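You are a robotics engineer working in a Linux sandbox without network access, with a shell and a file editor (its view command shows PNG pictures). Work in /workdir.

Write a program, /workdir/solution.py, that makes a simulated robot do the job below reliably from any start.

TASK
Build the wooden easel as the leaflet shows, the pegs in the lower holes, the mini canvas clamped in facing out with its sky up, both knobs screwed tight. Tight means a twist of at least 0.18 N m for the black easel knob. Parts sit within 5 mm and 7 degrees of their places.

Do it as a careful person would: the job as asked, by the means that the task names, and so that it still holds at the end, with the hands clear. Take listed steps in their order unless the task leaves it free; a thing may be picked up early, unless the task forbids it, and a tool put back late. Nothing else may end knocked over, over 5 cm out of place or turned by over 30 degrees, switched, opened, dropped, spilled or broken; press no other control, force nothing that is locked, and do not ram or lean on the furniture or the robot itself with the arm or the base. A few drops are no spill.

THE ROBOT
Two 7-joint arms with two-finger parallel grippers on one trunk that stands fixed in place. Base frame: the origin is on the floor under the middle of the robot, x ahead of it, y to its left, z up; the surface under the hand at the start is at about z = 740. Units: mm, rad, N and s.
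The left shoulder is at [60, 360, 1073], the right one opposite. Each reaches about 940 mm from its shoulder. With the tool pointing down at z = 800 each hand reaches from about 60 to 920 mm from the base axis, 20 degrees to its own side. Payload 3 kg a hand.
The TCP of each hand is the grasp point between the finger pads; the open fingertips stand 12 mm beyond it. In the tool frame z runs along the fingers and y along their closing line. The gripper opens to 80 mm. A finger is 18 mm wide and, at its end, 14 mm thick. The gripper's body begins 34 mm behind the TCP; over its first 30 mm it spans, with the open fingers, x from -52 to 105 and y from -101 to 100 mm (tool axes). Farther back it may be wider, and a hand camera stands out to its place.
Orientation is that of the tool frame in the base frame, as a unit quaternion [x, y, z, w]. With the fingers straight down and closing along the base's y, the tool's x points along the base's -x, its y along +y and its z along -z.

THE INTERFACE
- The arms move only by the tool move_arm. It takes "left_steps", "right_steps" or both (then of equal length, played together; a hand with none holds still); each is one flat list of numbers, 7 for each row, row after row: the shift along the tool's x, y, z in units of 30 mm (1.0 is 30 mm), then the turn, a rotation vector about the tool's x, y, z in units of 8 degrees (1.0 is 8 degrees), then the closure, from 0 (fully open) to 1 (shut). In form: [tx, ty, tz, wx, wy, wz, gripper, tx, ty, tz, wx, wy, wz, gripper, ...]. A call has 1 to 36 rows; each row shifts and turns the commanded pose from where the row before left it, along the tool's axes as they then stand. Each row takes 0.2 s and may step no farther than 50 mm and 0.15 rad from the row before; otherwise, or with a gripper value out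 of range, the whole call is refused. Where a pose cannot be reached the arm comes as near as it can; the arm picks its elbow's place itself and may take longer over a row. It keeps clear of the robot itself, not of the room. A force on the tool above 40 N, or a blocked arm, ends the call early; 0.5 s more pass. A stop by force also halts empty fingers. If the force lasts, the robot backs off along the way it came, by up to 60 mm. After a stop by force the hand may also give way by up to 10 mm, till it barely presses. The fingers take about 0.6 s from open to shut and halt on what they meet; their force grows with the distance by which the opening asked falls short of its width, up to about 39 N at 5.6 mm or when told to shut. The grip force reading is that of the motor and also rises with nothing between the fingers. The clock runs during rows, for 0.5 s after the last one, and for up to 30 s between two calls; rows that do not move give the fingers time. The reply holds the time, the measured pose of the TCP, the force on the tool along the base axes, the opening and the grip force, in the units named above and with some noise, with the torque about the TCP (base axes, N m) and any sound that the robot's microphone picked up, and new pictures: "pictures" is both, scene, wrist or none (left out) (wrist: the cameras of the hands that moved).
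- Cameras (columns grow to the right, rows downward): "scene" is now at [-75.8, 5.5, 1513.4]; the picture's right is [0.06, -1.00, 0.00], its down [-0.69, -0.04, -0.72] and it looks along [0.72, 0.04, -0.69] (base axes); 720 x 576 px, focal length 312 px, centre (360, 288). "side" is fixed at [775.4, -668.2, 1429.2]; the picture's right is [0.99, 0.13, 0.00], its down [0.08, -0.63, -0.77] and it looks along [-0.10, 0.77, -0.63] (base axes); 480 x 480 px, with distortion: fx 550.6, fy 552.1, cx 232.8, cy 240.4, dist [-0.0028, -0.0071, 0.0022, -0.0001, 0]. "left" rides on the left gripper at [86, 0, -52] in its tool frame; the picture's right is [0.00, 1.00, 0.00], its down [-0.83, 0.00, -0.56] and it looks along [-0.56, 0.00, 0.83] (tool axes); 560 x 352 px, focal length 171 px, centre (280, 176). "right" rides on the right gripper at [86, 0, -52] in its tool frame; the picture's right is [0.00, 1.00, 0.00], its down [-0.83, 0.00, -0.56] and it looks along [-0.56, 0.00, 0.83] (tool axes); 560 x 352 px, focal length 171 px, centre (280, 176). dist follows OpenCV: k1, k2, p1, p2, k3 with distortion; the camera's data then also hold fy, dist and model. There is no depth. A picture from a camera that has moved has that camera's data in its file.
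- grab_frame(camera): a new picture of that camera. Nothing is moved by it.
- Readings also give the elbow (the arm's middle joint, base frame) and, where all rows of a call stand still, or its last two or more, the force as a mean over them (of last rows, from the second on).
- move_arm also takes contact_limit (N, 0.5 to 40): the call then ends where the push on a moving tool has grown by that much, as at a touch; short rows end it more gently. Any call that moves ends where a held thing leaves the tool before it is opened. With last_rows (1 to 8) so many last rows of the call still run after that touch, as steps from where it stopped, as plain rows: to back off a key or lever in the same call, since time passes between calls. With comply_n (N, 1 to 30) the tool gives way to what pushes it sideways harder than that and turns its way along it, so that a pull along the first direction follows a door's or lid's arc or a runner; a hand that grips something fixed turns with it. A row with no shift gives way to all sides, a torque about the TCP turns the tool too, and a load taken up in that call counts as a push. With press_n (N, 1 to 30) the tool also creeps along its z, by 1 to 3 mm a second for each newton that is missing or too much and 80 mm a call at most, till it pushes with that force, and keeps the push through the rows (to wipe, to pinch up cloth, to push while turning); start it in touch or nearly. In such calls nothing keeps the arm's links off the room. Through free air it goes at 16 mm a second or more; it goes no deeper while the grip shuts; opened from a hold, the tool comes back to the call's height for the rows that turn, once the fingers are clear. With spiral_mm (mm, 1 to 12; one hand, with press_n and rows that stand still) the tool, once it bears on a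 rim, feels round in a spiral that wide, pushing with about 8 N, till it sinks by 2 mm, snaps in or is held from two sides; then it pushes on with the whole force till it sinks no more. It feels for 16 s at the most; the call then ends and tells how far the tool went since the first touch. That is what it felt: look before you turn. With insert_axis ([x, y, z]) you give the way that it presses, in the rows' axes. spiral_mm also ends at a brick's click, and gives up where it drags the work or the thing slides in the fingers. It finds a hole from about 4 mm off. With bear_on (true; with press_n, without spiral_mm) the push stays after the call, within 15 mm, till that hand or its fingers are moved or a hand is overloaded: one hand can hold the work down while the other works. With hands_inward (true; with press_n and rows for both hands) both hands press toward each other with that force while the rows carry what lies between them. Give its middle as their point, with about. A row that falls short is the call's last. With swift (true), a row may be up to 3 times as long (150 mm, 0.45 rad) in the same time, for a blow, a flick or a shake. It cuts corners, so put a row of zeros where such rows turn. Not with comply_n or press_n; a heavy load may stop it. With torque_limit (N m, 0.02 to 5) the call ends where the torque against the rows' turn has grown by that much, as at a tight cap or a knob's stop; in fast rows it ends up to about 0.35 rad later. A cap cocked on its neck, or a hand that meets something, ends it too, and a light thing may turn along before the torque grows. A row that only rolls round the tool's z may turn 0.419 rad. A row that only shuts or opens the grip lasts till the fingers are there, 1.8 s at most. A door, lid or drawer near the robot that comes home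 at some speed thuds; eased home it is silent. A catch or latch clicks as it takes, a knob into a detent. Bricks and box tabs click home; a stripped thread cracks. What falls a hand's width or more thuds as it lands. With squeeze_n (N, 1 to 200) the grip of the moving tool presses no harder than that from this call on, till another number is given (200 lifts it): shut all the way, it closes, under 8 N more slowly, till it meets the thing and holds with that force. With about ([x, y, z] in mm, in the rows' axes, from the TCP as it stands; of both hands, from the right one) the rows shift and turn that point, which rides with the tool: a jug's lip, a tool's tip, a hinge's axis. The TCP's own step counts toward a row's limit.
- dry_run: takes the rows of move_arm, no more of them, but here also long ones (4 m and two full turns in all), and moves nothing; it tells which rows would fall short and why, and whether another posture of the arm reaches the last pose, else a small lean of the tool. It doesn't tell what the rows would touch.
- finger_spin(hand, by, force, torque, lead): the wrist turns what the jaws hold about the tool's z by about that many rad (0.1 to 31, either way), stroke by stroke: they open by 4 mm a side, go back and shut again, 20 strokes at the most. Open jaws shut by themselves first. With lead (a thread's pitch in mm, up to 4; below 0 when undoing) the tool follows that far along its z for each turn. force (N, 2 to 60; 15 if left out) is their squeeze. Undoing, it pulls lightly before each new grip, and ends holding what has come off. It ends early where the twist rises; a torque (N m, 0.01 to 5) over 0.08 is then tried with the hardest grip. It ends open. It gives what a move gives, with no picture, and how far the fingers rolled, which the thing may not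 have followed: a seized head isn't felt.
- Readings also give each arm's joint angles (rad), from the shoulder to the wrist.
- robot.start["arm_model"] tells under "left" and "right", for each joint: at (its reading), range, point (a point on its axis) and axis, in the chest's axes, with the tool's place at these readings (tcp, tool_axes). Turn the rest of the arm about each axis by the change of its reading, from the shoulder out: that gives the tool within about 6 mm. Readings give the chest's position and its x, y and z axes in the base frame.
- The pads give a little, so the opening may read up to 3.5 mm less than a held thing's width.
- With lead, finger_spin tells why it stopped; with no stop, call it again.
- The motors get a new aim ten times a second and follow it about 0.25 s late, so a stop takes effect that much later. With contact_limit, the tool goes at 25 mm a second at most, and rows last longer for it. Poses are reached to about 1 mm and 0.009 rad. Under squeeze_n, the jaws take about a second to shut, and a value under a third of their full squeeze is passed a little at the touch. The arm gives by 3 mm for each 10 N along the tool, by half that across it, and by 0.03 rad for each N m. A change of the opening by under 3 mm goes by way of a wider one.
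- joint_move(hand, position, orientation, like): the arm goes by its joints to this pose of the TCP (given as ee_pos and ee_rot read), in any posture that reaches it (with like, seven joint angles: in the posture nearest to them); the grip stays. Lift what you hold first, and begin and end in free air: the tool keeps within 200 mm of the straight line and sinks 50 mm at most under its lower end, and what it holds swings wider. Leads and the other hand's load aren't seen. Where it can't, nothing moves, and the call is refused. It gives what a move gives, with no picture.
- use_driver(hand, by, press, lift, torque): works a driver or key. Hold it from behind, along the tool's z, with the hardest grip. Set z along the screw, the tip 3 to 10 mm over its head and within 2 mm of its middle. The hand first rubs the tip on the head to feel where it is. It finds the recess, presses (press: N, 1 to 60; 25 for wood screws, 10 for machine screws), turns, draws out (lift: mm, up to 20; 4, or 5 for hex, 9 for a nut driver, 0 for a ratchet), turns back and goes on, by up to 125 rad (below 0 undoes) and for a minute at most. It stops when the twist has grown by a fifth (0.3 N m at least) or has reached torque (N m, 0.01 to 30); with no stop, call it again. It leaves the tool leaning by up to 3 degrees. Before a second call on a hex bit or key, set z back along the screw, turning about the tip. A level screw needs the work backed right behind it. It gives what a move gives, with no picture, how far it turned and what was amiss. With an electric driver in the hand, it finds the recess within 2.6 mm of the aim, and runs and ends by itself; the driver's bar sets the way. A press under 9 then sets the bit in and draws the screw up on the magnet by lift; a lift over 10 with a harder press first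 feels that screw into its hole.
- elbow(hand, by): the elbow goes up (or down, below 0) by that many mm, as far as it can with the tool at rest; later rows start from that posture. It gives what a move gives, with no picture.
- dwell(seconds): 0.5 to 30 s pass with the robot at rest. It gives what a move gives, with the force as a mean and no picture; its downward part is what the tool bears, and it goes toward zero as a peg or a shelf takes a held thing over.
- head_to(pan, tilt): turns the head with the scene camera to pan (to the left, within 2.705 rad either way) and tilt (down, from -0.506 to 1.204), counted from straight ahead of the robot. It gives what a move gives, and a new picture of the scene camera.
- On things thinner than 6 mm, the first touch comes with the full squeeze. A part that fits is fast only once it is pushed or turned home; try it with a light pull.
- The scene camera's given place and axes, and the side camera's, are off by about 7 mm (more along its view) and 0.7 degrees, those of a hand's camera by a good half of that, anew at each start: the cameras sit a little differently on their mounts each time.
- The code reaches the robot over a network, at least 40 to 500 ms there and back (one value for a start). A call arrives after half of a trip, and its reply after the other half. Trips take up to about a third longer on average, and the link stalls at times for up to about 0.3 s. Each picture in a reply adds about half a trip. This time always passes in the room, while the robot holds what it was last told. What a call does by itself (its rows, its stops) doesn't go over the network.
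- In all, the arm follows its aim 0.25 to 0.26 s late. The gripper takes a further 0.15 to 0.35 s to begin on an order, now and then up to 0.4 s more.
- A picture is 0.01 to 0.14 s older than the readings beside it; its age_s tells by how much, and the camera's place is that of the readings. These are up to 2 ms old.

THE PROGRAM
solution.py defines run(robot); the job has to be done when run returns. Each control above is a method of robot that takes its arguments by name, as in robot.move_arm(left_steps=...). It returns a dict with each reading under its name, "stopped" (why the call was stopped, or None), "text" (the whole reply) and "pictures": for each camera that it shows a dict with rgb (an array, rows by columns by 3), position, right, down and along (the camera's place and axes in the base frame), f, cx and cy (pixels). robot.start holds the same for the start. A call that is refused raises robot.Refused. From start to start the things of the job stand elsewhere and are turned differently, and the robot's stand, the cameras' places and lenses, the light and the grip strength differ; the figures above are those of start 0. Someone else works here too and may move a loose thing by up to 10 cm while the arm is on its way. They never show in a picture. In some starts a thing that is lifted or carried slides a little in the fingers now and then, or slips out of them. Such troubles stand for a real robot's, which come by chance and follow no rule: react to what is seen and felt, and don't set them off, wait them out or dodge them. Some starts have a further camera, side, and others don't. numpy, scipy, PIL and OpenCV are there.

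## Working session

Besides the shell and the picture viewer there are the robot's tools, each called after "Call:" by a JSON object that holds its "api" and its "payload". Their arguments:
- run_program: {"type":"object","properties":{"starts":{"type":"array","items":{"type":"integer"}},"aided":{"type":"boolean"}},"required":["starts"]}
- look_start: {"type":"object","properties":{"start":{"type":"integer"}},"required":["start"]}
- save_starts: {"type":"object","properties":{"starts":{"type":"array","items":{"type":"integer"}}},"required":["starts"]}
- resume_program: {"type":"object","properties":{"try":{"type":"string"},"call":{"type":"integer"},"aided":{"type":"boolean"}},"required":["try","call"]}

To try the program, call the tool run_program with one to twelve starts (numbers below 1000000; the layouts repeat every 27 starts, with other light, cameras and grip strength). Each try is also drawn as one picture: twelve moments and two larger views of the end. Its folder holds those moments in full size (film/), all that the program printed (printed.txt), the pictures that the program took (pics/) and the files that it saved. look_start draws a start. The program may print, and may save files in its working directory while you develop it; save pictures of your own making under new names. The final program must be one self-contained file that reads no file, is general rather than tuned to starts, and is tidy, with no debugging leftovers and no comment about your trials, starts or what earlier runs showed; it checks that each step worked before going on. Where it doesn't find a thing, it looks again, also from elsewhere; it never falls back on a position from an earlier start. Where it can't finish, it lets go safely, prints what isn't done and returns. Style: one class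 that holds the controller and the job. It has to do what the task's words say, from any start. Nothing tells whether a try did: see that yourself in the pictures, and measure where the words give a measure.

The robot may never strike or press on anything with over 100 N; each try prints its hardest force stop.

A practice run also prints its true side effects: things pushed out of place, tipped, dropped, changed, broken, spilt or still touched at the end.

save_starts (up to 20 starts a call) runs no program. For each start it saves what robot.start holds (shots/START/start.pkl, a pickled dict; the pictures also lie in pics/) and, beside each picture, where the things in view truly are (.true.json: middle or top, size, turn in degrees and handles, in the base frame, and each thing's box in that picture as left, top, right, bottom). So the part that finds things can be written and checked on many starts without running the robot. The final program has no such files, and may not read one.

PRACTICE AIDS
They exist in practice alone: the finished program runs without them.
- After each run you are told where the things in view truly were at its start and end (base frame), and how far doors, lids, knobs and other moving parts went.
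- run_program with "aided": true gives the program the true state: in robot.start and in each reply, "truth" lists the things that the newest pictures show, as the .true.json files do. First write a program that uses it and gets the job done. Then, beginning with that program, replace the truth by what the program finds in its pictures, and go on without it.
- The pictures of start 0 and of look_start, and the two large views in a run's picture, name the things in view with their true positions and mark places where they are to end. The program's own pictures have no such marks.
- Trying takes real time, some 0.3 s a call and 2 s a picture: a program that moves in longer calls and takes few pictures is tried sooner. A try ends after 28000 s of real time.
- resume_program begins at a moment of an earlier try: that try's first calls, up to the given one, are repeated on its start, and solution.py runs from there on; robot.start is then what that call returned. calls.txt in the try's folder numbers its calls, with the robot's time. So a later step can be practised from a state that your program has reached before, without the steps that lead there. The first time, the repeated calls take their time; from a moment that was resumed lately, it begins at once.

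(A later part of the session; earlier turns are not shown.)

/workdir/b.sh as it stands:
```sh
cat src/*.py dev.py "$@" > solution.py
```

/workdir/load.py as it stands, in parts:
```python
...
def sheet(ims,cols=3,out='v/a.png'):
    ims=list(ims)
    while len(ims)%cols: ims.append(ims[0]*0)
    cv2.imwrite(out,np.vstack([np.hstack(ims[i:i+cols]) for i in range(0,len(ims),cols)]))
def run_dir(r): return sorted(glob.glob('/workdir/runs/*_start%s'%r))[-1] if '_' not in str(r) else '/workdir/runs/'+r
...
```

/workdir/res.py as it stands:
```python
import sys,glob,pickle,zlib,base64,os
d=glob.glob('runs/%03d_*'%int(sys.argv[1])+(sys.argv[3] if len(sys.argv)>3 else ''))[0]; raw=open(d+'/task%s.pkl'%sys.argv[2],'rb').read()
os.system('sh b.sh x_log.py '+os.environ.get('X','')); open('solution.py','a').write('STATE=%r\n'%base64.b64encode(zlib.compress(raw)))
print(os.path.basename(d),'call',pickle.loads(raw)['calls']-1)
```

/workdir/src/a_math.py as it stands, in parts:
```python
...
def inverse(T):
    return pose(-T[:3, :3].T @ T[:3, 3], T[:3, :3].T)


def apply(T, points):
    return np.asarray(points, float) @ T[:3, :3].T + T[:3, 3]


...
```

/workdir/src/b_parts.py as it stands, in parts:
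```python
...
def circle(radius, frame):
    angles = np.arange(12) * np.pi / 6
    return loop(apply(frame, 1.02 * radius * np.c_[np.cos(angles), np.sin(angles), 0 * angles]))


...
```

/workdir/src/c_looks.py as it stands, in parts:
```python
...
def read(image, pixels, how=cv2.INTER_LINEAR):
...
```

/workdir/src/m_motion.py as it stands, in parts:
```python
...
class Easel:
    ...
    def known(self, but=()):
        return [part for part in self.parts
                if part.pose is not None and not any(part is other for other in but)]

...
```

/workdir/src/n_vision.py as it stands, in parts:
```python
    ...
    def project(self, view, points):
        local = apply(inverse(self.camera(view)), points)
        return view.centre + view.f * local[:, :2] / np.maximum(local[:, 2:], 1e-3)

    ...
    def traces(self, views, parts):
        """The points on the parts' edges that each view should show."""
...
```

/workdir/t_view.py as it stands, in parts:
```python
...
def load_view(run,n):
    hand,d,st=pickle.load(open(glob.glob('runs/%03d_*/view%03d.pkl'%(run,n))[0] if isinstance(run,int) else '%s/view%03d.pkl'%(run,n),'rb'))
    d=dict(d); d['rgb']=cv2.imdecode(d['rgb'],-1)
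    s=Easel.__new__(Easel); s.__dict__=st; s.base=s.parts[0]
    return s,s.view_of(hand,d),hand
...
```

```bash
cd /workdir; cat src/n_vision.py dev.py x_log.py
```

```text
    # ------------------------------------------------------------ pictures

    def look(self, hand):
        return self.view_of(hand, self.robot.grab_frame(camera=hand)['pictures'][hand])

    def view_of(self, hand, picture):
        axes = Rotation.from_matrix(np.c_[picture['right'], picture['down'], picture['along']])
        view = SimpleNamespace(
            hand=hand, given=pose(picture['position'], axes.as_matrix()), f=picture['f'],
            centre=np.array([picture['cx'], picture['cy']]) - 0.5, image=picture['rgb'].astype(np.float32),
            arms=self.arm_boxes(OTHER[hand])
            + placed(self.tool[hand], grown(PALM[:1] + finger_boxes(self.width[hand]), 1.5)))
        tone = tones(view.image)
        if hand not in self.table_tone:
            spots = lattice([box((520, -600, TABLE), (950, 700, TABLE))], (25, 70, 1))
            spots = spots[self.in_sight(view, spots, view.arms)]
            self.table_tone[hand] = usual_tone(read(tone, self.project(view, spots)))
        tone -= self.table_tone[hand]
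        view.colours = colour_maps(tone - table_light(tone))
        return view

    def camera(self, view):
        return view.given @ self.mounting[view.hand]

    def project(self, view, points):
        local = apply(inverse(self.camera(view)), points)
        return view.centre + view.f * local[:, :2] / np.maximum(local[:, 2:], 1e-3)

    def in_sight(self, view, points, blockers):
        pixels = self.project(view, points)
        seen = ((pixels > 2) & (pixels < np.array(view.image.shape[1::-1]) - 3)).all(1)
        seen[seen] = ~hidden(self.camera(view)[:3, 3], points[seen], blockers)
        return seen

    def cover(self, view, boxes):
        """The pixels that the boxes fill."""
        mask, camera = np.zeros(view.image.shape[:2], np.uint8), self.camera(view)
        for solid in boxes:
            points = lattice([solid], np.maximum(4, solid[1] // 25).astype(int))
            points = points[(points - camera[:3, 3]) @ camera[:3, 2] > 5]
            if len(points):
                cv2.fillConvexPoly(mask, cv2.convexHull(self.project(view, points).round().astype(np.int32)), 1)
        return mask

    def blockers(self, view, part):
        """What may hide the part in this view."""
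        eye = self.camera(view)[:3, 3]
        boxes = view.arms + [solid for other in self.known([part])
                             for solid in placed(other.pose, grown(CORES[other.kind], -0.4))]
        points = apply(part.pose, lattice(SOLIDS[part.kind]))
        rays = np.linspace(eye, points.mean(0), 12)
        spread = np.linalg.norm(points - points.mean(0), axis=1).max() * np.linspace(0, 1, 12)
        near = (point_gaps(rays, boxes).T < spread + np.linalg.norm(rays[1] - eye)).any(1)
        return list(itertools.compress(boxes, near))

    # ------------------------------------------------------------ fitting the parts to the pictures

    def traces(self, views, parts):
        """The points on the parts' edges that each view should show."""
        traces = []
        for view, part in itertools.product(views, parts):
            eye = apply(inverse(part.pose), self.camera(view)[:3, 3])
            distance = point_gaps(eye, SOLIDS[part.kind]).min()
            points, directions = edge_points(part.kind, eye, max(1.2, 2.5 * distance / view.f))
            seen = ~hidden(eye, points, grown(CORES[part.kind], -0.4))
            seen[seen] = self.in_sight(view, apply(part.pose, points[seen]), self.blockers(view, part))
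            if seen.sum() > 3:
                traces.append(SimpleNamespace(view=view, part=part, points=points[seen],
                                              directions=directions[seen]))
        return traces

    def measure(self, traces, freedoms, reach):
        """Edge strengths across the traces, and how far each freedom would move them (pixels)."""
        strengths, effects = [], []
        for trace in traces:
            view, camera = trace.view, self.camera(trace.view)
            points = apply(trace.part.pose, trace.points)
            pixels = self.project(view, points)
            ahead = self.project(view, apply(trace.part.pose, trace.points + trace.directions))
            normals = unit((ahead - pixels + 1e-9)[:, ::-1] * (1, -1))
            depth = (points - camera[:3, 3]) @ camera[:3, 2:3]
            slope = np.c_[view.f * normals, -((pixels - view.centre) * normals).sum(1)] / depth
            stride = np.maximum(1, 0.65 * np.linalg.norm(slope, axis=1, keepdims=True))    # coarser near by
            offsets, strength = contrast(view.image, pixels, stride * normals, reach)
            slope = slope / stride @ camera[:3, :3].T
            columns = [np.zeros((len(points), 0))]
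            for freedom in freedoms:
                if freedom.hand:
                    sign, frame = -(freedom.hand == view.hand), camera
                else:
                    sign, frame = any(trace.part is part for part in freedom.parts), freedom.frame
                lever = np.cross(points - frame[:3, 3], slope)
                columns.append(sign * np.c_[slope @ frame[:3, :3], lever @ frame[:3, :3]] * freedom.spread)
            strengths.append(strength)
            effects.append(np.hstack(columns))
        return offsets, np.concatenate(strengths), np.concatenate(effects)

    def freedom(self, parts, frame, shifts, degrees, hand=None):
        """Lets the parts, or a hand's camera, move by about so much along and about frame's axes."""
        return SimpleNamespace(parts=parts, frame=frame, hand=hand, used=np.zeros(6),
                               spread=np.r_[shifts, np.radians(degrees)].astype(float))

    def sliding(self, parts, mm, degrees):
        """The freedom of things that stand on the table."""
        middle = (parts[0].pose @ bulk(parts[0].kind)[0])[:3, 3]
        return self.freedom(parts, pose(middle), (mm, mm, 0), (0, 0, degrees))

    def use(self, freedom, amounts):
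        freedom.used += amounts
        step = twist(amounts * freedom.spread)
        if freedom.hand:
            self.mounting[freedom.hand] = self.mounting[freedom.hand] @ step
        for part in freedom.parts:
            part.pose = rigid(freedom.frame @ step @ inverse(freedom.frame) @ part.pose)

    def scan(self, traces, freedom):
        """Tries a grid over the three weightiest motions of a freedom, then each of them finely."""
        offsets, strength, effect = self.measure(traces, [freedom], 10)
        rows = np.nonzero(effect.any(1))[0]
        if not len(rows):
            return
        strength, effect = np.sqrt(np.minimum(strength[rows], 0.5)), effect[rows]

        def best(trials, weights):
            rows = np.nonzero(weights > 0.2)[0]
            rows = rows[::len(rows) // 900 + 1]
            index = np.clip(np.round(2 * (trials @ effect[rows].T - offsets[0])), 0, len(offsets) - 1)
            merit = strength[rows, index.astype(int)] @ weights[rows] + 1
            return trials[np.argmax(merit * (1 - 0.006 * ((trials + freedom.used) ** 2).sum(1)))]

        sizes = np.sqrt((effect ** 2).mean(0))
        motions, axes = np.argsort(-sizes)[:3], [np.zeros(1)] * 6
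        for i in motions:
            half = int(min(7, np.ceil(3 * sizes[i])))
            axes[i] = np.arange(-half, half + 1) * 2.5 / max(half, 1)
        amounts = best(np.array(list(itertools.product(*axes))), np.ones(len(rows)))
        for i in motions[sizes[motions] > 0]:
            trials = np.where(np.arange(6) == i, np.linspace(-2.5, 2.5, 41)[:, None], amounts)
            amounts = best(trials, np.abs(effect[:, i]) / np.abs(effect[:, i]).max())
        self.use(freedom, amounts)

    def fit(self, views, freedoms, parts=(), scan=()):
        """Moves the parts and cameras till their edges lie on those in the pictures.

        Freedoms given under scan are first searched coarsely."""
        parts = {id(part): part for group in (parts, *(f.parts for f in freedoms)) for part in group}
        traces = self.traces(views, parts.values())
        if not traces:
            return
        for freedom in scan:
            self.scan(traces, freedom)
        for reach in (2.5, 2, 2, 1.5, 1.5):
            offsets, strength, effect = self.measure(traces, freedoms, reach)
            miss, height = nearest_edge(offsets, strength)
            weight = ramp(height, 0.02, 0.15) / (1 + (3 * miss / reach) ** 2)
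            used = np.concatenate([freedom.used for freedom in freedoms])
            amounts = np.linalg.solve(effect.T @ (weight[:, None] * effect) + np.eye(len(used)),
                                      effect.T @ (weight * miss) - used)
            for freedom, amount in zip(freedoms, amounts.reshape(-1, 6)):
                self.use(freedom, amount)

    def share(self, views, part, points, colour, facing=None):
        """The share of these points of the part that show the colour; None if hardly any is seen."""
        values = []
        for view in views:
            eye = apply(inverse(part.pose), self.camera(view)[:3, 3])
            if facing is None or unit(eye - points.mean(0)) @ facing > 0.2:
                seen = apply(part.pose, points)
                seen = seen[self.in_sight(view, seen, self.blockers(view, part))]
                values += list(read(view.colours[colour], self.project(view, seen)).ravel())
        return np.mean(values) if len(values) >= 8 else None

    def support(self, views, part):
        """How well the views bear out the part at its pose, from 0 to 1: by the share of it that
        shows in the right colour, and the share found of its edges and of those that fix it lengthwise."""
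        colour = COLOUR[part.kind]
        patches = [(lattice([bulk(part.kind)], (7, 3, 7), 2.5), colour)] + PAINTING * (part.kind == 'canvas')
        shares = [share for patch in patches if (share := self.share(views, part, *patch)) is not None]
        traces = self.traces(views, [part])
        if not traces or not shares:
            return 0.0
        lengthwise = self.freedom([part], part.pose, np.eye(3)[bulk(part.kind)[1].argmax()], (0, 0, 0))
        offsets, strength, effect = self.measure(traces, [lengthwise], 2)
        miss, height = nearest_edge(offsets, strength)
        found = ramp(height, 0.02, 0.1) * ramp(np.abs(miss), 1.3, 0.6)
        weights = ramp(np.abs(effect).sum(1), 0.05, 0.25)
        ends = (found @ weights + 3 * found.mean()) / (weights.sum() + 3)
        alone = 1.0
        if part.kind in HALOS and part.seat is None:
            alone = ramp(self.share(views, part, HALOS[part.kind], colour) or 0, 0.7, 0.3)
        DEBUG(part, shares + [alone, ends], found)
        return alone * ramp(np.mean(shares), 0.15, 0.85) * min(ends, found.mean()) * len(found) / (len(found) + 20)

    # ------------------------------------------------------------ finding the parts

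    def overhead(self, view, image, height):
        """An image of the view laid on the grid of the table at a height; -1 where it shows nothing."""
        inward = inverse(self.camera(view))
        plane = np.c_[CELL * inward[:3, :2], apply(inward, (*GRID_CORNER, TABLE + height))]
        lens = np.array([[view.f, 0, view.centre[0]], [0, view.f, view.centre[1]], [0, 0, 1]])
        laid = cv2.warpPerspective(image, lens @ plane, GRID_SIZE, borderValue=-1,
                                   flags=cv2.INTER_NEAREST | cv2.WARP_INVERSE_MAP)
        columns, rows = np.meshgrid(*map(np.arange, GRID_SIZE), sparse=True)
        return np.where(plane[2, 0] * columns + plane[2, 1] * rows + plane[2, 2] > 10, laid, -1)

    def layers(self, views, colour, height, boxes):
        """For each view, how well each cell of the grid fits the colour; -1 where it is hidden."""
        return np.array([self.overhead(view, np.where(
            self.cover(view, grown(view.arms, 2.5) + boxes), -1, view.colours[colour]), height)
            for view in views], np.float32)

    def map_table(self, views):
        """Finds the table's outline."""
        layers = self.layers(views, 'thing', 1, [])
        bare = ((layers >= 0) & (layers < 0.3)).any(0).astype(np.uint8)
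        _, labels, sizes, _ = cv2.connectedComponentsWithStats(cv2.erode(bare, np.ones((5, 5))))
        largest = labels == 1 + np.argmax(sizes[1:, cv2.CC_STAT_AREA])
        outline = cv2.approxPolyDP(cv2.convexHull(cv2.findNonZero(largest.astype(np.uint8))), 2, True)
        self.on_table = cv2.dilate(cv2.fillConvexPoly(0 * bare, outline, 1), np.ones((5, 5)))
        self.outline = GRID_CORNER + CELL * outline[:, 0]

    def map_room(self, views):
        """Puts boxes round whatever else is on the table: where no view sees through to bare table."""
        known = grown(self.solids(self.known()), 5)
        left = self.outline[:, 1].max()
        self.room = [box((0, left, TABLE), (1400, left + 100, 1700))]     # a wall may stand at the table's end
        allowed = cv2.erode(self.on_table, np.ones((11, 11)), borderValue=1)
        allowed[:, GRID_SIZE[0] // 2:] = 1
        for solid in grown(known, 8):
            cells = (lattice([solid])[:, :2] - GRID_CORNER) / CELL
            cv2.fillConvexPoly(allowed, cv2.convexHull(cells.round().astype(np.int32)), 0)
        for low, high in ((3, 25), (25, 55), (55, 95), (95, 160), (160, 230), (230, 300)):
            layers = self.layers(views, 'thing', low, known + grown(self.room[:1], 20))
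            filled = (layers > 0.7).any(0) & ~((layers >= 0) & (layers < 0.3)).any(0) & (allowed > 0)
            filled = cv2.morphologyEx(filled.astype(np.uint8), cv2.MORPH_OPEN, np.ones((5, 5)))
            allowed &= cv2.erode(filled, np.ones((11, 11))) if low > 50 else cv2.dilate(filled, np.ones((31, 31)))
            for tile in tiles(filled):
                near, far = GRID_CORNER + CELL * (np.reshape(tile, (2, 2)) - 0.5)
                self.room.append(box((*near, TABLE), (*far, TABLE + high)))

    def guesses(self, views, part, rest):
        """Poses in which the part may be lying in this way."""
        boxes = [solid for solid in grown(self.solids(self.known([part])), 1.5)
                 if lattice([solid])[:, 2].max() > TABLE + rest.height - 6]
        layers = self.layers(views, rest.colour or COLOUR[part.kind], rest.height, boxes)
        seen = layers >= 0
        evidence = ((layers * seen).sum(0) / (seen.sum(0) + 0.15 * len(views) ** 0.5)) ** 2 * self.on_table
        places = rectangles(evidence.astype(np.float32), rest.length / CELL, rest.width / CELL,
                            3 if rest.length > 60 else 7)
        return [shift(*(GRID_CORNER + CELL * np.array([column, row])), TABLE) @ turn(Z, angle) @ frame
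                for column, row, angle in places for frame in rest.frames]

    def hints(self, part):
        """The stand is likely to be under the canvas, and the block under the knobs."""
        if part.kind == 'stand':
            return [canvas.pose @ shift(z=TABLE - canvas.pose[2, 3]) for canvas in self.loose('canvas')]
        knobs = [knob.pose[:2, 3] for knob in self.loose('knob')] * (part.kind == 'block')
        return [shift(*a, TABLE) @ turn(Z, np.degrees(np.arctan2(*(b - a)[::-1]))) @ shift(-20)
                for a, b in itertools.permutations(knobs, 2)]

    def best_of(self, views, part, poses, mm=2.5, degrees=1.5):
        """Fits the part from each of the poses and keeps the one that the views bear out best."""
        others = self.solids(self.known(self.group(part)))
        best = FOUND, None
        for T in poses:
            if clearance(T, [bulk(part.kind)], others)[0] > -mm - 2:
                self.place(part, T)
                freedom = self.sliding(self.group(part), mm, degrees)
                self.fit(views, [freedom], scan=[freedom])
                merit = self.support(views, part)
                if merit > best[0]:
                    best = merit, part.pose
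        self.place(part, best[1])
        return best[0] if part.pose is not None else 0

    def search(self, views, part):
        self.place(part, None)
        poses = [T for rest in RESTS[part.kind] for T in self.guesses(views, part, rest)]
        return self.best_of(views, part, self.hints(part) + poses)

    def calibrate(self, views, scan=0):
        """Finds how the cameras sit on the hands, together with the places of the known parts."""
        cameras = [self.freedom([], None, (4, 4, 6), (0.5, 0.5, 0.5), hand) for hand in HANDS]
        places = [self.sliding(self.group(part), 3, 2) for part in self.known() if part.seat is None]
        if places:
            self.fit(views, cameras + places, scan=(cameras + places) * scan)

    def recognise(self, views):
        """Checks the parts that are known, and searches for the others."""
        first = not self.known()
        if self.outline is None:
            self.map_table(views)
        if first:
            self.search(views, self.base)
            self.calibrate(views, 2)
            self.search(views, self.base)
            self.calibrate(views)
        for part in self.known():
            if part.seat is None:
                self.best_of(views, part, [part.pose])
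        for part in self.parts:
            if part.pose is None and part.seat is None:
                self.search(views, part)
        if first:
            self.calibrate(views)
            self.map_table(views)
        self.map_room(views)

    def survey(self):
        """Looks over the whole table with both hands, each time from somewhat different places."""
        views = []
        nudge = 25 * self.surveys ** 0.5 * apply(turn(Z, 137 * self.surveys), X)
        self.surveys += 1
        self.rest('right')
        for hand in HANDS:
            self.opening[hand] = 80.0
            for x, y, height, bearing, tilt in STATIONS[hand]:
                station = shift(x, y, TABLE + height) @ turn(Z, bearing) @ DOWN @ turn(Y, tilt) @ shift(-86, 0, 52)
                for by in (nudge, nudge + 90 * OUTWARD[hand] * Y, (-40, 0, 100)):
                    goal = moved(station, by)
                    roomy = clearance(goal, self.body(hand), self.obstacles(hand))[0] > 20
                    path = roomy and self.route(hand, goal)
                    if path:
                        if not self.drive(hand, path):
                            raise RuntimeError('the %s hand was stopped while looking round' % hand)
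                        views.append(self.look(hand))
                        break
            self.rest(hand)
        self.recognise(views)

import pickle
np.set_printoptions(precision=1,suppress=True,linewidth=170)
KIND={'easel base':'base','easel upright':'upright','brush trough':'trough','canvas ledge':'ledge','dark canvas clamp':'clamp','crown rail':'crown','ledge peg':'peg','black easel knob':'knob','mini canvas':'canvas','fittings block':'block','slotted canvas block':'stand'}
VERBOSE=False
def DEBUG(part,shares,found):
    if VERBOSE: print('      ',part.kind,part.pose[:3,3],'%.0f'%heading(part.pose),np.round(100*np.array(shares)),'%.2f %d'%(found.mean(),len(found)))
def truepose(t):
    k=KIND[t['name']]; T=pose(t['centre'])@turn(Z,t['yaw'])
    if k=='upright' and t['tilt']>45: return T@turn(Y,-90)@shift(0,0,-130)
    T[2,3]=t['foot_top_z'][0]; return T
def world(truth):
    return [SimpleNamespace(kind=KIND[t['name']],pose=truepose(t),seat=None) for t in truth if t['name'] in KIND]
def err(p,T):
    if p.pose is None: return 'NONE'
    c=[t for t in T if t.kind==p.kind]
    if not c: return '?'
    t=min(c,key=lambda t:apart(t.pose,p.pose)[0]); c=(0,0,130) if p.kind=='upright' else (0,0,0)
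    d=apply(p.pose,c)-apply(t.pose,c); a=apart(t.pose,p.pose)[1]
    return '%.1f,%.1f'%tuple(d[:2])+('z%.0f'%d[2] if abs(d[2])>1 else '')+('' if p.kind in('peg','knob') else '/%.1f'%(min(a,180-a) if p.kind in('crown','stand') else a))

import time,traceback
LOG=open('log.txt','w'); CALLS=open('moves.txt','w')
def log(*a): print(*a,file=LOG,flush=True)
def f1(v): return ','.join('%.1f'%x for x in v)
def six(T): return f1(T[:3,3])+'|'+f1(np.degrees(rotvec(T[:3,:3])))
class Dev(Easel):
    truth=(); calls=0; pics=0
    def note(s,reply):
        s.calls+=1; r=super().note(reply)
        h=getattr(s,'cur','left'); print(s.calls-1,'%.1f'%reply['t'],h[0],f1(s.tool[h][:3,3]),'F',f1(reply[h+'_ft_force']),'T',f1(10*np.array(reply[h+'_torque'])),'w%.1f'%s.width[h],'STOP' if reply.get('stopped') else '','>'.join(f.name for f in traceback.extract_stack()[-6:-1] if f.name not in('drive','line','attempt','run')),file=CALLS,flush=True)
        st=reply.get('stopped'); heard=[l for l in reply.get('text','').split('\n') if 'heard' in l.lower()]
        if (st and 'as much as was asked' not in st) or heard: log('   ! c%d'%s.calls,st,heard)
        return r
    def drive(s,hand,*a,**k): s.cur=hand; return super().drive(hand,*a,**k)
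    def look(s,hand):
        o=s.robot.grab_frame(camera=hand); s.calls+=1; s.pics+=1; s.truth=o.get('truth') or (); s.recent={t['name']+str(np.round(np.array(t['centre'])/9)):t for t in s.truth}|(s.recent if getattr(s,'at',0)==s.calls-1 else {}); s.at=s.calls; s.truth=list(s.recent.values()); p=o['pictures'][hand]
        v=s.view_of(hand,p); v.n=s.pics; s.seen={(t['name'],tuple(t['centre'])):t for t in s.truth}|getattr(s,'seen',{})
        d=dict(p); d['rgb']=cv2.imencode('.png',p['rgb'])[1]
        st={k:x for k,x in s.__dict__.items() if k not in('robot','seen','last')}
        pickle.dump((hand,d,st),open('view%03d.pkl'%s.pics,'wb')); s.last=v
        return v
    def terr(s,p):
        if p.pose is None: return 'NONE'
        c=[t for t in s.truth if KIND.get(t['name'])==p.kind]
        if not c: return '?'
        pts=apply(p.pose,[lattice(SOLIDS[p.kind]).min(0),lattice(SOLIDS[p.kind]).max(0)]).mean(0)
        t=min(c,key=lambda t:np.linalg.norm(pts-t['centre'])); return 'e'+f1(pts-t['centre'])+(' y%.1f t%.0f/%s'%((heading(p.pose)-t['yaw']+90)%180-90,np.degrees(np.arccos(p.pose[2,2])),t['tilt']) if p.kind not in SPINS else ' t%s'%t['tilt'])
    def recognise(s,views):
        t=time.process_time(); super().recognise(views); T=world(s.seen.values())
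        log('survey c%d t%.0f cpu%.0f views%d room%d'%(s.calls,s.reply['t'],time.process_time()-t,len(views),len(s.room)),*[six(s.mounting[h]) for h in HANDS])
        log('  ',' '.join('%s %.2f %s'%(p.kind[:3],s.support(views,p) if p.pose is not None else 0,err(p,T)) for p in s.parts if p.seat is None))
    def survey(s): s.seen={}; super().survey()
    def best_of(s,*a,**k): s.merit=super().best_of(*a,**k); return s.merit
    def confirm(s,hand,part,spread=0):
        was=part.pose
        try: super().confirm(hand,part,spread)
        finally: log('  confirm v%d m%.2f d%s %s'%(s.pics,s.merit,f1(apart(was,part.pose)) if part.pose is not None else '-',s.terr(part)))
    def take(s,plan):
        g=plan.grip; e=plan.way.poses[-1]@bulk(plan.part.kind)[0]
        log('TAKE c%d t%.0f %s %s %s%d'%(s.calls,s.reply['t'],plan.part.kind,plan.hand,g.mode,g.cost),'' if hasattr(plan.way,'turn') else '>%d,%d,%d'%(*e[:2,3],heading(e)))
        super().take(plan); log('  held w%.1f f%.0f'%(s.width[plan.hand],s.reply[plan.hand+'_finger_force']),six(s.in_tool[plan.hand]@g.pose))
    def inspect(s,*more):
        b=s.base.pose; ps=[p for f in more for p in f.parts]; was=[p.pose for p in ps]
        try: return super().inspect(*more)
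        finally:
            if s.base.pose is not None: log('  inspect v%d m%s base d%s %s'%(s.pics,f1(10*np.array(s.merits)),f1(apart(b,s.base.pose)),s.terr(s.base)),*['%s d%s %s'%(p.kind,f1((inverse(w)@p.pose)[:3,3]),s.terr(p)) for p,w in zip(ps,was)],'lean',*[f1(apply(u.seat,(0,0,236))[:2]-u.step.seat[:2,3]) for u in s.uprights()])
            else: log('  inspect v%d m%s'%(s.pics,f1(10*np.array(s.merits))))
    def state(s): return {k:x for k,x in s.__dict__.items() if k not in('robot','last','seen','truth')}
    def TASK(s,i): s.task=i; pickle.dump(s.state(),open('task%d.pkl'%i,'wb'))
    def push(s,hand,frame,height,force,step=1.0):
        a=s.offset(hand,frame); r=super().push(hand,frame,height,force,step)
        if height<a[2]: log('    push %s>%.0f: %s F%s'%(f1(a),height,f1(s.offset(hand,frame)),f1(s.reply[hand+'_ft_force'])))
        return r
    def plug(s,hand,step,angle):
        r=super().plug(hand,step,angle); log('    plug',r,f1(s.offset(hand,s.rail()@step.seat))); return r
    def attempt(s,action,*a):
        try: action(*a)
        except (RuntimeError,s.robot.Refused) as e:
            log('TROUBLE c%d'%s.calls,e,'@','>'.join(f.name for f in traceback.extract_tb(e.__traceback__)[1:])); print('Trouble:',e)
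            pickle.dump(s.state(),open('trouble%d.pkl'%s.calls,'wb')); return False
        return True
def run(robot):
    if 'STATE' in globals():
        import base64,zlib
        s=Dev.__new__(Dev); s.__dict__=pickle.loads(zlib.decompress(base64.b64decode(STATE))); s.robot=robot; s.seen={}
        for p in s.parts:
            if p.seat is not None: p.step=min((q for q in STEPS if q.kind==p.kind),key=lambda q:apart(q.seat,p.step.seat)[0])
        s.run(s.task)
    else: s=Dev(robot); s.run()
    log('END t%.0f cpu%.0f'%(s.reply['t'],time.process_time()),sum(p.seat is not None for p in s.parts))
```

```bash
cd /workdir; ls runs | tail -3; cat runs/033_start111/log.txt | cut -c1-420
```

```text
032_start133
032_start134
033_start111
TAKE c407 t764 knob right firm0 
  confirm v93 m0.69 d1.9,0.1 e-1.9,-2.5,0.0 t0
  held w26.7 f43 -0.4,0.0,0.5|0.0,0.4,0.0
  inspect v95 m8.5,5.6 base d2.5,0.2 e-0.8,-1.9,-0.1 y-0.3 t0/0 knob d2.5,0.0,-1.3 e-0.8,-0.6,-2.1 t10 lean 3.6,-2.2 1.5,-1.0
    push 1.9,-0.1,16.3>6: 1.9,1.6,10.4 F-0.4,0.4,0.5
WIPE 0 from 10.4 2.3,2.0,10.4 dt17 0.7,-0.9,0.7 None []
    push -0.5,1.6,16.0>6: -0.8,0.9,10.4 F0.6,-0.1,1.6
WIPE 1 from 10.4 2.0,0.3,10.5 dt8 0.5,-0.3,0.7 None []
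    push -1.0,-0.9,16.3>6: -1.0,-0.6,10.3 F0.2,0.3,0.8
WIPE 2 from 10.3 1.6,-1.1,10.2 dt8 0.7,0.4,3.4 None []
    push -0.1,-0.7,15.5>6: -0.1,-0.8,10.3 F-0.4,0.1,0.7
WIPE 0 from 10.3 1.3,0.0,10.1 dt17 -0.1,0.1,2.9 None []
    push 1.1,0.8,15.7>6: 0.4,1.1,10.3 F-1.0,0.4,0.8
WIPE 1 from 10.3 3.8,1.0,10.3 dt8 0.4,0.4,2.5 None []
    push -1.6,2.3,15.8>6: -2.4,2.0,5.9 F0.9,-0.6,0.0
    push -1.0,-1.3,15.9>6: -0.3,-1.1,10.6 F-0.4,-1.1,0.7
WIPE 0 from 10.6 0.2,-0.1,10.3 dt17 1.2,-0.5,2.8 None []
    push 1.6,-0.6,15.3>6: 1.4,-0.2,10.2 F-0.2,-0.3,0.2
WIPE 1 from 10.2 4.3,-0.3,10.3 dt8 0.8,0.3,2.8 None []
    push -1.0,0.7,15.8>6: -1.8,1.6,4.2 F0.3,0.2,-0.2
    push -1.1,-0.1,16.6>6: -2.2,0.1,10.4 F-0.5,-0.8,0.3
WIPE 0 from 10.4 -1.9,0.4,10.2 dt17 -0.3,1.0,2.7 None []
  inspect v97 m8.1 base d1.4,0.2 e0.2,-0.9,-0.1 y0.5 t0/0 lean 0.1,-1.4 1.4,-0.8
```

```bash
cd /workdir; cat load.py t_view.py t_zoom.py; ls runs/033_start111
```

```text
import sys,glob,time
exec(''.join(open(f).read() for f in sorted(glob.glob('/workdir/src/*.py'))+['/workdir/dev.py','/workdir/fake.py']))
def survey_set(d):
    st=pickle.load(open(d+'/start.pkl','rb')); s=Easel(SimpleNamespace(start=st)); views=[]; truth={}
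    for h in HANDS:
        o=OTHER[h]; s.tool[o]=shift(430,430*OUTWARD[o],1070)@DOWN; s.joints[o]=solve(s.arm[o],s.tool[o],[0,0,0,2.2,0,1,0])[0][0]
        for i in range(6):
            v=pickle.load(open(f'{d}/{h}{i}.pkl','rb')); s.tool[h]=v['tool']; views.append(s.view_of(h,v))
            truth.update({(t['name'],tuple(t['centre'])):t for t in v['truth']})
    return s,views,world(truth.values())
def overlay(s,view,parts=None,k=1):
    im=cv2.resize(view.image[...,::-1].astype(np.uint8),None,fx=k,fy=k,interpolation=cv2.INTER_CUBIC)
    for t in s.traces([view],parts or s.known()):
        for u in s.project(view,apply(t.part.pose,t.points)): cv2.circle(im,tuple(np.round((u+.5)*k-.5).astype(int).tolist()),0,(0,255,0),-1)
    return im
COL=dict(base=(90,170,220),upright=(60,120,200),trough=(160,140,20),ledge=(40,140,230),clamp=(30,50,110),crown=(80,150,150),peg=(0,0,255),knob=(0,0,0),canvas=(200,60,200),block=(140,200,220),stand=(120,200,120))
def draw(parts,title,k=0.36,extra=(),outline=None):
    im=np.full((int(680*k),int(1600*k),3),255,np.uint8)
    px=lambda p:np.c_[(900-p[:,1])*k,(1120-p[:,0])*k].astype(np.int32)
    def bx(M,h,c,fill=False):
        pts=cv2.convexHull(px(lattice([(M,h)])))
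        cv2.fillConvexPoly(im,pts,c) if fill else cv2.polylines(im,[pts],True,c,1)
    for M,h in sorted(extra,key=lambda b:b[1][2]): bx(M,h,(int(max(0,235-1.5*h[2])),)*3,True)
    if outline is not None: cv2.polylines(im,[px(outline)],True,(255,0,0))
    for p in parts:
        if p.pose is not None:
            for M,h in placed(p.pose,SOLIDS[p.kind]): bx(M,h,COL[p.kind])
    cv2.putText(im,title,(4,14),0,0.5,(0,0,255)); cv2.rectangle(im,(0,0),im.shape[1::-1],(0,0,0)); return im
def sheet(ims,cols=3,out='v/a.png'):
    ims=list(ims)
    while len(ims)%cols: ims.append(ims[0]*0)
    cv2.imwrite(out,np.vstack([np.hstack(ims[i:i+cols]) for i in range(0,len(ims),cols)]))
def run_dir(r): return sorted(glob.glob('/workdir/runs/*_start%s'%r))[-1] if '_' not in str(r) else '/workdir/runs/'+r
def fresh(L=0): return Easel(SimpleNamespace(start=pickle.load(open('/workdir/shots/%d/start.pkl'%L,'rb'))))
def replay(s,d,ns):
    views=[]; truth={}
    for n in ns:
        h,p,st=pickle.load(open('%s/view%03d.pkl'%(d,n),'rb')); p=dict(p); p['rgb']=cv2.imdecode(p['rgb'],-1)
        for k in('arm','tool','joints','width','aim'): setattr(s,k,st[k])
        views.append(s.view_of(h,p)); truth.update({(t['name'],tuple(t['centre'])):t for t in st['truth']})
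    return views,list(truth.values())
exec(open('load.py').read())
def load_view(run,n):
    hand,d,st=pickle.load(open(glob.glob('runs/%03d_*/view%03d.pkl'%(run,n))[0] if isinstance(run,int) else '%s/view%03d.pkl'%(run,n),'rb'))
    d=dict(d); d['rgb']=cv2.imdecode(d['rgb'],-1)
    s=Easel.__new__(Easel); s.__dict__=st; s.base=s.parts[0]
    return s,s.view_of(hand,d),hand
if __name__=='__main__':
    ims=[]
    for a in sys.argv[2:]:
        s,v,h=load_view(int(sys.argv[1]) if sys.argv[1].isdigit() else sys.argv[1],int(a)); im=overlay(s,v,k=1.5); cv2.putText(im,a,(4,14),0,0.5,(0,0,255)); ims.append(im)
    sheet(ims,2 if len(ims)>1 else 1)
__name__='x'
exec(open('t_view.py').read())
VERBOSE=True; ims=[]
for a in sys.argv[1:]:
    r,n,kind,*z=a.split(':'); s,v,h=load_view(sorted(glob.glob('runs/*_start'+r))[-1] if '_' not in r else 'runs/'+r,int(n))
    p=min([p for p in s.known() if p.kind.startswith(kind)],key=lambda p:np.linalg.norm((p.pose@bulk(p.kind)[0])[:3,3]-s.tool[h][:3,3]))
    f=s.sliding([p],2.5,1.5) if s.held[h] is not p and p.seat is None else s.freedom([p],p.pose,(1.5,1.5,1.5),(.5,.5,.5)); s.fit([v],[f],scan=[f]); print(a,end=''); print('   -> %.2f'%s.support([v],p))
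    tr=s.traces([v],[p]); miss,height=nearest_edge(*s.measure(tr,[],2)[:2]); U=s.project(v,apply(p.pose,tr[0].points))
    x,y,k=map(float,z[0].split(',')) if z else (280,176,1.25)
    M=np.array([[k,0,350-k*x],[0,k,220-k*y]]); im=cv2.warpAffine(v.image[...,::-1].astype(np.uint8),M,(700,440),flags=cv2.INTER_CUBIC)
    for u,m,hh in zip(U,miss,height): cv2.circle(im,tuple(np.round(M@(*u,1)).astype(int).tolist()),1,(0,255,0) if abs(m)<1 and hh>.06 else (0,0,255) if hh>.06 else (255,0,255),-1)
    ims.append(im)
sheet(ims,2 if len(ims)>1 else 1)
calls.txt
film
film.png
log.txt
moves.txt
pics
printed.txt
solution.py
task12.pkl
view093.pkl
view094.pkl
view095.pkl
view096.pkl
view097.pkl
```

```bash
cd /workdir; export OMP_NUM_THREADS=1 OPENBLAS_NUM_THREADS=1; cat > t_raw.py <<'E'
__name__='x'
exec(open('t_view.py').read())
ims=[]
for a in sys.argv[1:]:
    r,n,*z=a.split(':'); s,v,h=load_view(run_dir(r),int(n))
    x,y,k=map(float,z[0].split(',')) if z else (280,176,1.25)
    M=np.array([[k,0,350-k*x],[0,k,220-k*y]]); im=cv2.warpAffine(v.image[...,::-1].astype(np.uint8),M,(700,440),flags=cv2.INTER_CUBIC)
    if len(z)>1:
        for t in s.traces([v],s.known()):
            for u in s.project(v,apply(t.part.pose,t.points)): cv2.circle(im,tuple(np.round(M@(*u,1)).astype(int).tolist()),1,(0,255,0),-1)
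    cv2.putText(im,a,(4,14),0,0.5,(0,0,255)); ims.append(im)
sheet(ims,2 if len(ims)>1 else 1)
E
python t_raw.py 033_start111:93 033_start111:94 033_start111:95 033_start111:95:280,230,5 033_start111:95:280,230,5:o 033_start111:93:280,176,5:o
```

```text
(no output)
```

View /workdir/v/a.png

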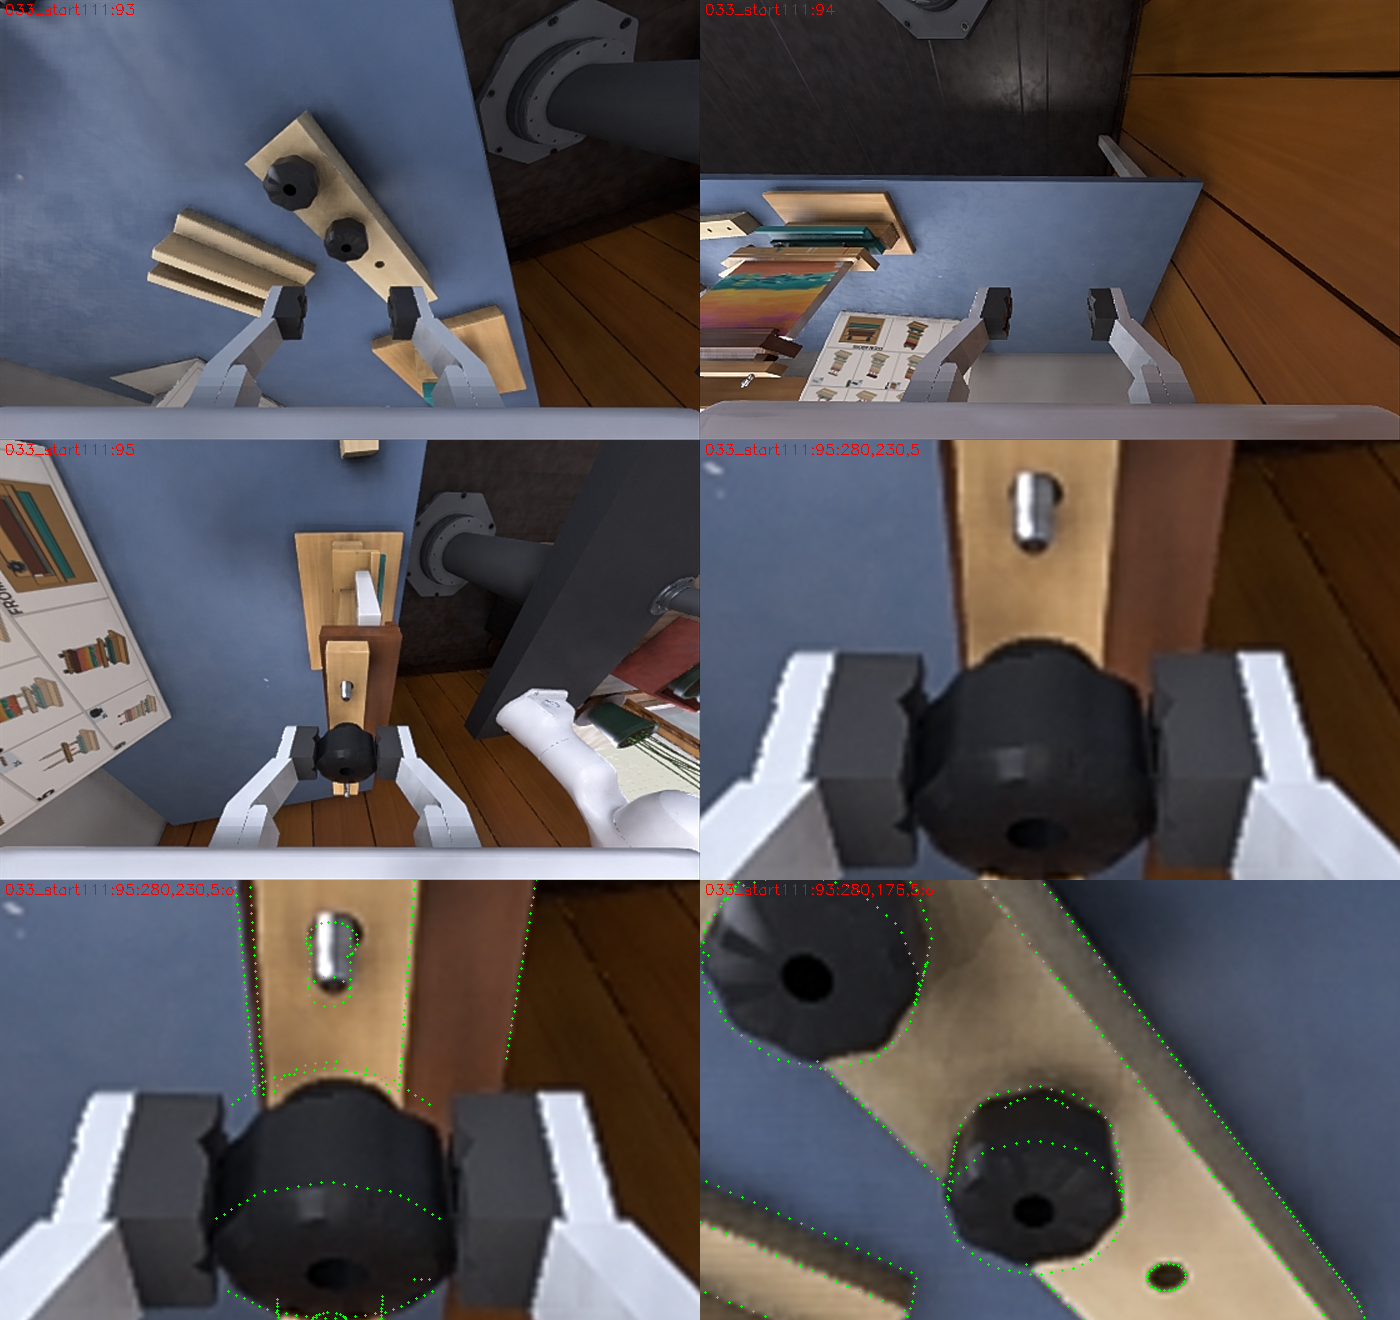

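```bash
cd /workdir; export OMP_NUM_THREADS=1 OPENBLAS_NUM_THREADS=1
grep -n "knob\|END" runs/031_start11[12]/log.txt | grep -v push | cut -c1-230 | head -30; ls runs/005_start12 | head -50 | tr '\n' ' '
```

```text
runs/031_start111/log.txt:111:TAKE c407 t764 knob right firm0 
runs/031_start111/log.txt:114:  inspect v95 m8.5,4.6 base d2.7,0.2 e-0.7,-2.0,-0.1 y-0.3 t0/0 knob d2.5,0.0,-1.4 e-0.4,-1.2,-1.3 t10 lean 3.3,-2.1 0.5,-0.9
runs/031_start111/log.txt:135:  inspect v97 m8.4,6.4 base d2.2,0.0 e1.4,-1.2,-0.1 y-0.4 t0/0 knob d1.9,0.0,-0.5 e-0.6,0.6,-2.2 t10 lean 1.3,-3.6 0.7,-0.6
runs/031_start111/log.txt:156:  inspect v99 m8.7,6.2 base d0.1,0.0 e1.4,-1.3,-0.1 y-0.4 t0/0 knob d0.8,0.0,-0.7 e-0.9,1.6,-2.2 t10 lean 1.5,-2.0 1.7,-0.8
runs/031_start111/log.txt:177:TROUBLE c789 the knob does not go in @ fit_part
runs/031_start111/log.txt:180:TROUBLE c796 the knob is not where it was @ clear_hands>set_down>confirm>confirm
runs/031_start111/log.txt:183:TAKE c819 t1270 knob right firm0 
runs/031_start111/log.txt:186:  inspect v113 m8.4,5.9 base d1.8,0.2 e1.5,-1.5,-0.1 y-0.3 t0/0 knob d2.4,0.0,-1.0 e-0.0,-0.8,-1.1 t10 lean 3.5,-3.2 -0.7,-0.7
runs/031_start111/log.txt:207:  inspect v115 m8.2,6.9 base d0.4,0.1 e1.6,-1.0,-0.1 y-0.4 t0/0 knob d1.3,0.0,-0.8 e-0.5,0.8,-1.5 t10 lean 0.3,-1.4 0.5,-0.8
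runs/031_start111/log.txt:213:  inspect v117 m8.6,5.8 base d0.6,0.2 e1.4,-0.5,-0.1 y-0.2 t0/0 knob d-0.6,-0.4,-1.7 e0.1,-1.0,-1.7 t10 lean -0.1,-1.2 -1.0,-0.5
runs/031_start111/log.txt:214:TAKE c990 t1636 knob right firm0 
runs/031_start111/log.txt:217:  inspect v120 m7.0,6.1 base d0.6,0.0 e1.3,-1.1,-0.1 y-0.2 t0/0 knob d1.1,0.0,-1.6 e-0.8,0.8,-1.0 t10 lean -0.0,-0.0 0.0,-0.6
runs/031_start111/log.txt:222:  inspect v122 m7.8,6.0 base d1.2,0.2 e0.1,-1.0,-0.1 y0.6 t0/0 knob d0.1,-1.2,-1.0 e-0.2,-0.5,-0.9 t10 lean 0.0,-0.0 0.2,-0.1
runs/031_start111/log.txt:223:END t1867 cpu93 11
runs/031_start112/log.txt:108:TAKE c393 t951 knob right firm0 
runs/031_start112/log.txt:111:  inspect v93 m8.4,6.4 base d1.0,0.1 e1.4,-0.8,-0.1 y-0.1 t0/0 knob d2.4,-0.0,-2.6 e0.1,0.7,-2.8 t10 lean 1.1,-0.7 1.8,-0.4
runs/031_start112/log.txt:124:  inspect v95 m8.2,5.9 base d1.3,0.2 e2.4,-0.0,-0.1 y0.1 t0/0 knob d-0.8,0.7,-1.7 e0.2,-0.1,-1.9 t10 lean 0.8,-1.0 1.2,-0.1
runs/031_start112/log.txt:125:TAKE c475 t1258 knob right firm0 
runs/031_start112/log.txt:128:  inspect v98 m7.8,5.9 base d0.6,0.0 e2.3,-0.7,-0.1 y0.0 t0/0 knob d4.0,-0.0,-2.2 e0.1,0.8,-0.6 t9 lean -0.0,-0.0 0.1,-0.6
runs/031_start112/log.txt:132:  inspect v100 m7.8,6.4 base d0.7,0.1 e1.9,-1.2,-0.1 y-0.0 t0/0 knob d0.5,-0.8,-0.8 e0.9,-0.1,-0.7 t10 lean 0.0,0.0 0.4,-0.3
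runs/031_start112/log.txt:133:END t1495 cpu90 11
calls.txt film film.png g0.pkl g100.pkl g25.pkl g50.pkl g75.pkl p00.pkl p01.pkl p02.pkl p03.pkl p04.pkl p05.pkl p06.pkl p07.pkl p08.pkl p09.pkl p10.pkl p11.pkl p12.pkl p13.pkl p14.pkl p15.pkl p16.pkl p17.pkl p18.pkl p19.pkl p20.pkl p21.pkl p22.pkl p23.pkl p24.pkl p25.pkl p26.pkl p27.pkl pics printed.txt solution.py 
```

```bash
cd /workdir; export OMP_NUM_THREADS=1 OPENBLAS_NUM_THREADS=1; cat > t_knob.py <<'E'
__name__='x'
exec(open('t_view.py').read())
ims=[]
for r,n in (('031_start111',95),('031_start112',93),('031_start112',98),('031_start111',120)):
    s,v,h=load_view(run_dir(r),n); p=s.held[h]
    x,y,k=280,235,7
    M=np.array([[k,0,350-k*x],[0,k,220-k*y]]); im=cv2.warpAffine((255*(v.image[...,::-1]/255)**0.55).astype(np.uint8),M,(700,440),flags=cv2.INTER_CUBIC)
    T=s.tool[h]@inverse(s.grip[h].pose); print(p.kind,(inverse(T)@p.pose)[:3,3])
    for (rr,z),c in zip(((3,20),(9,20),(13.4,16),(13.4,8),(7.5,0)),((0,255,0),(0,0,255),(255,0,0),(0,255,255),(255,0,255))):
        a=np.arange(36)*np.pi/18
        for u in s.project(v,apply(T,np.c_[rr*np.cos(a),rr*np.sin(a),z+0*a])): cv2.circle(im,tuple(np.round(M@(*u,1)).astype(int).tolist()),1,c,-1)
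    ims.append(im)
sheet(ims,2)
E
python t_knob.py
```

```text
Traceback (most recent call last):
  File "/workdir/t_knob.py", line 7, in <module>
    M=np.array([[k,0,350-k*x],[0,k,220-k*y]]); im=cv2.warpAffine((255*(v.image[...,::-1]/255)**0.55).astype(np.uint8),M,(700,440),flags=cv2.INTER_CUBIC)
                                                  ~~~~~~~~~~~~~~^^^^^^^^^^^^^^^^^^^^^^^^^^^^^^^^^^^^^^^^^^^^^^^^^^^^^^^^^^^^^^^^^^^^^^^^^^^^^^^^^^^^^^^^
cv2.error: OpenCV(4.12.0) /io/opencv/modules/imgproc/src/imgwarp.cpp:2729: error: (-215:Assertion failed) (M0.type() == CV_32F || M0.type() == CV_64F) && M0.rows == 2 && M0.cols == 3 in function 'warpAffine'
```

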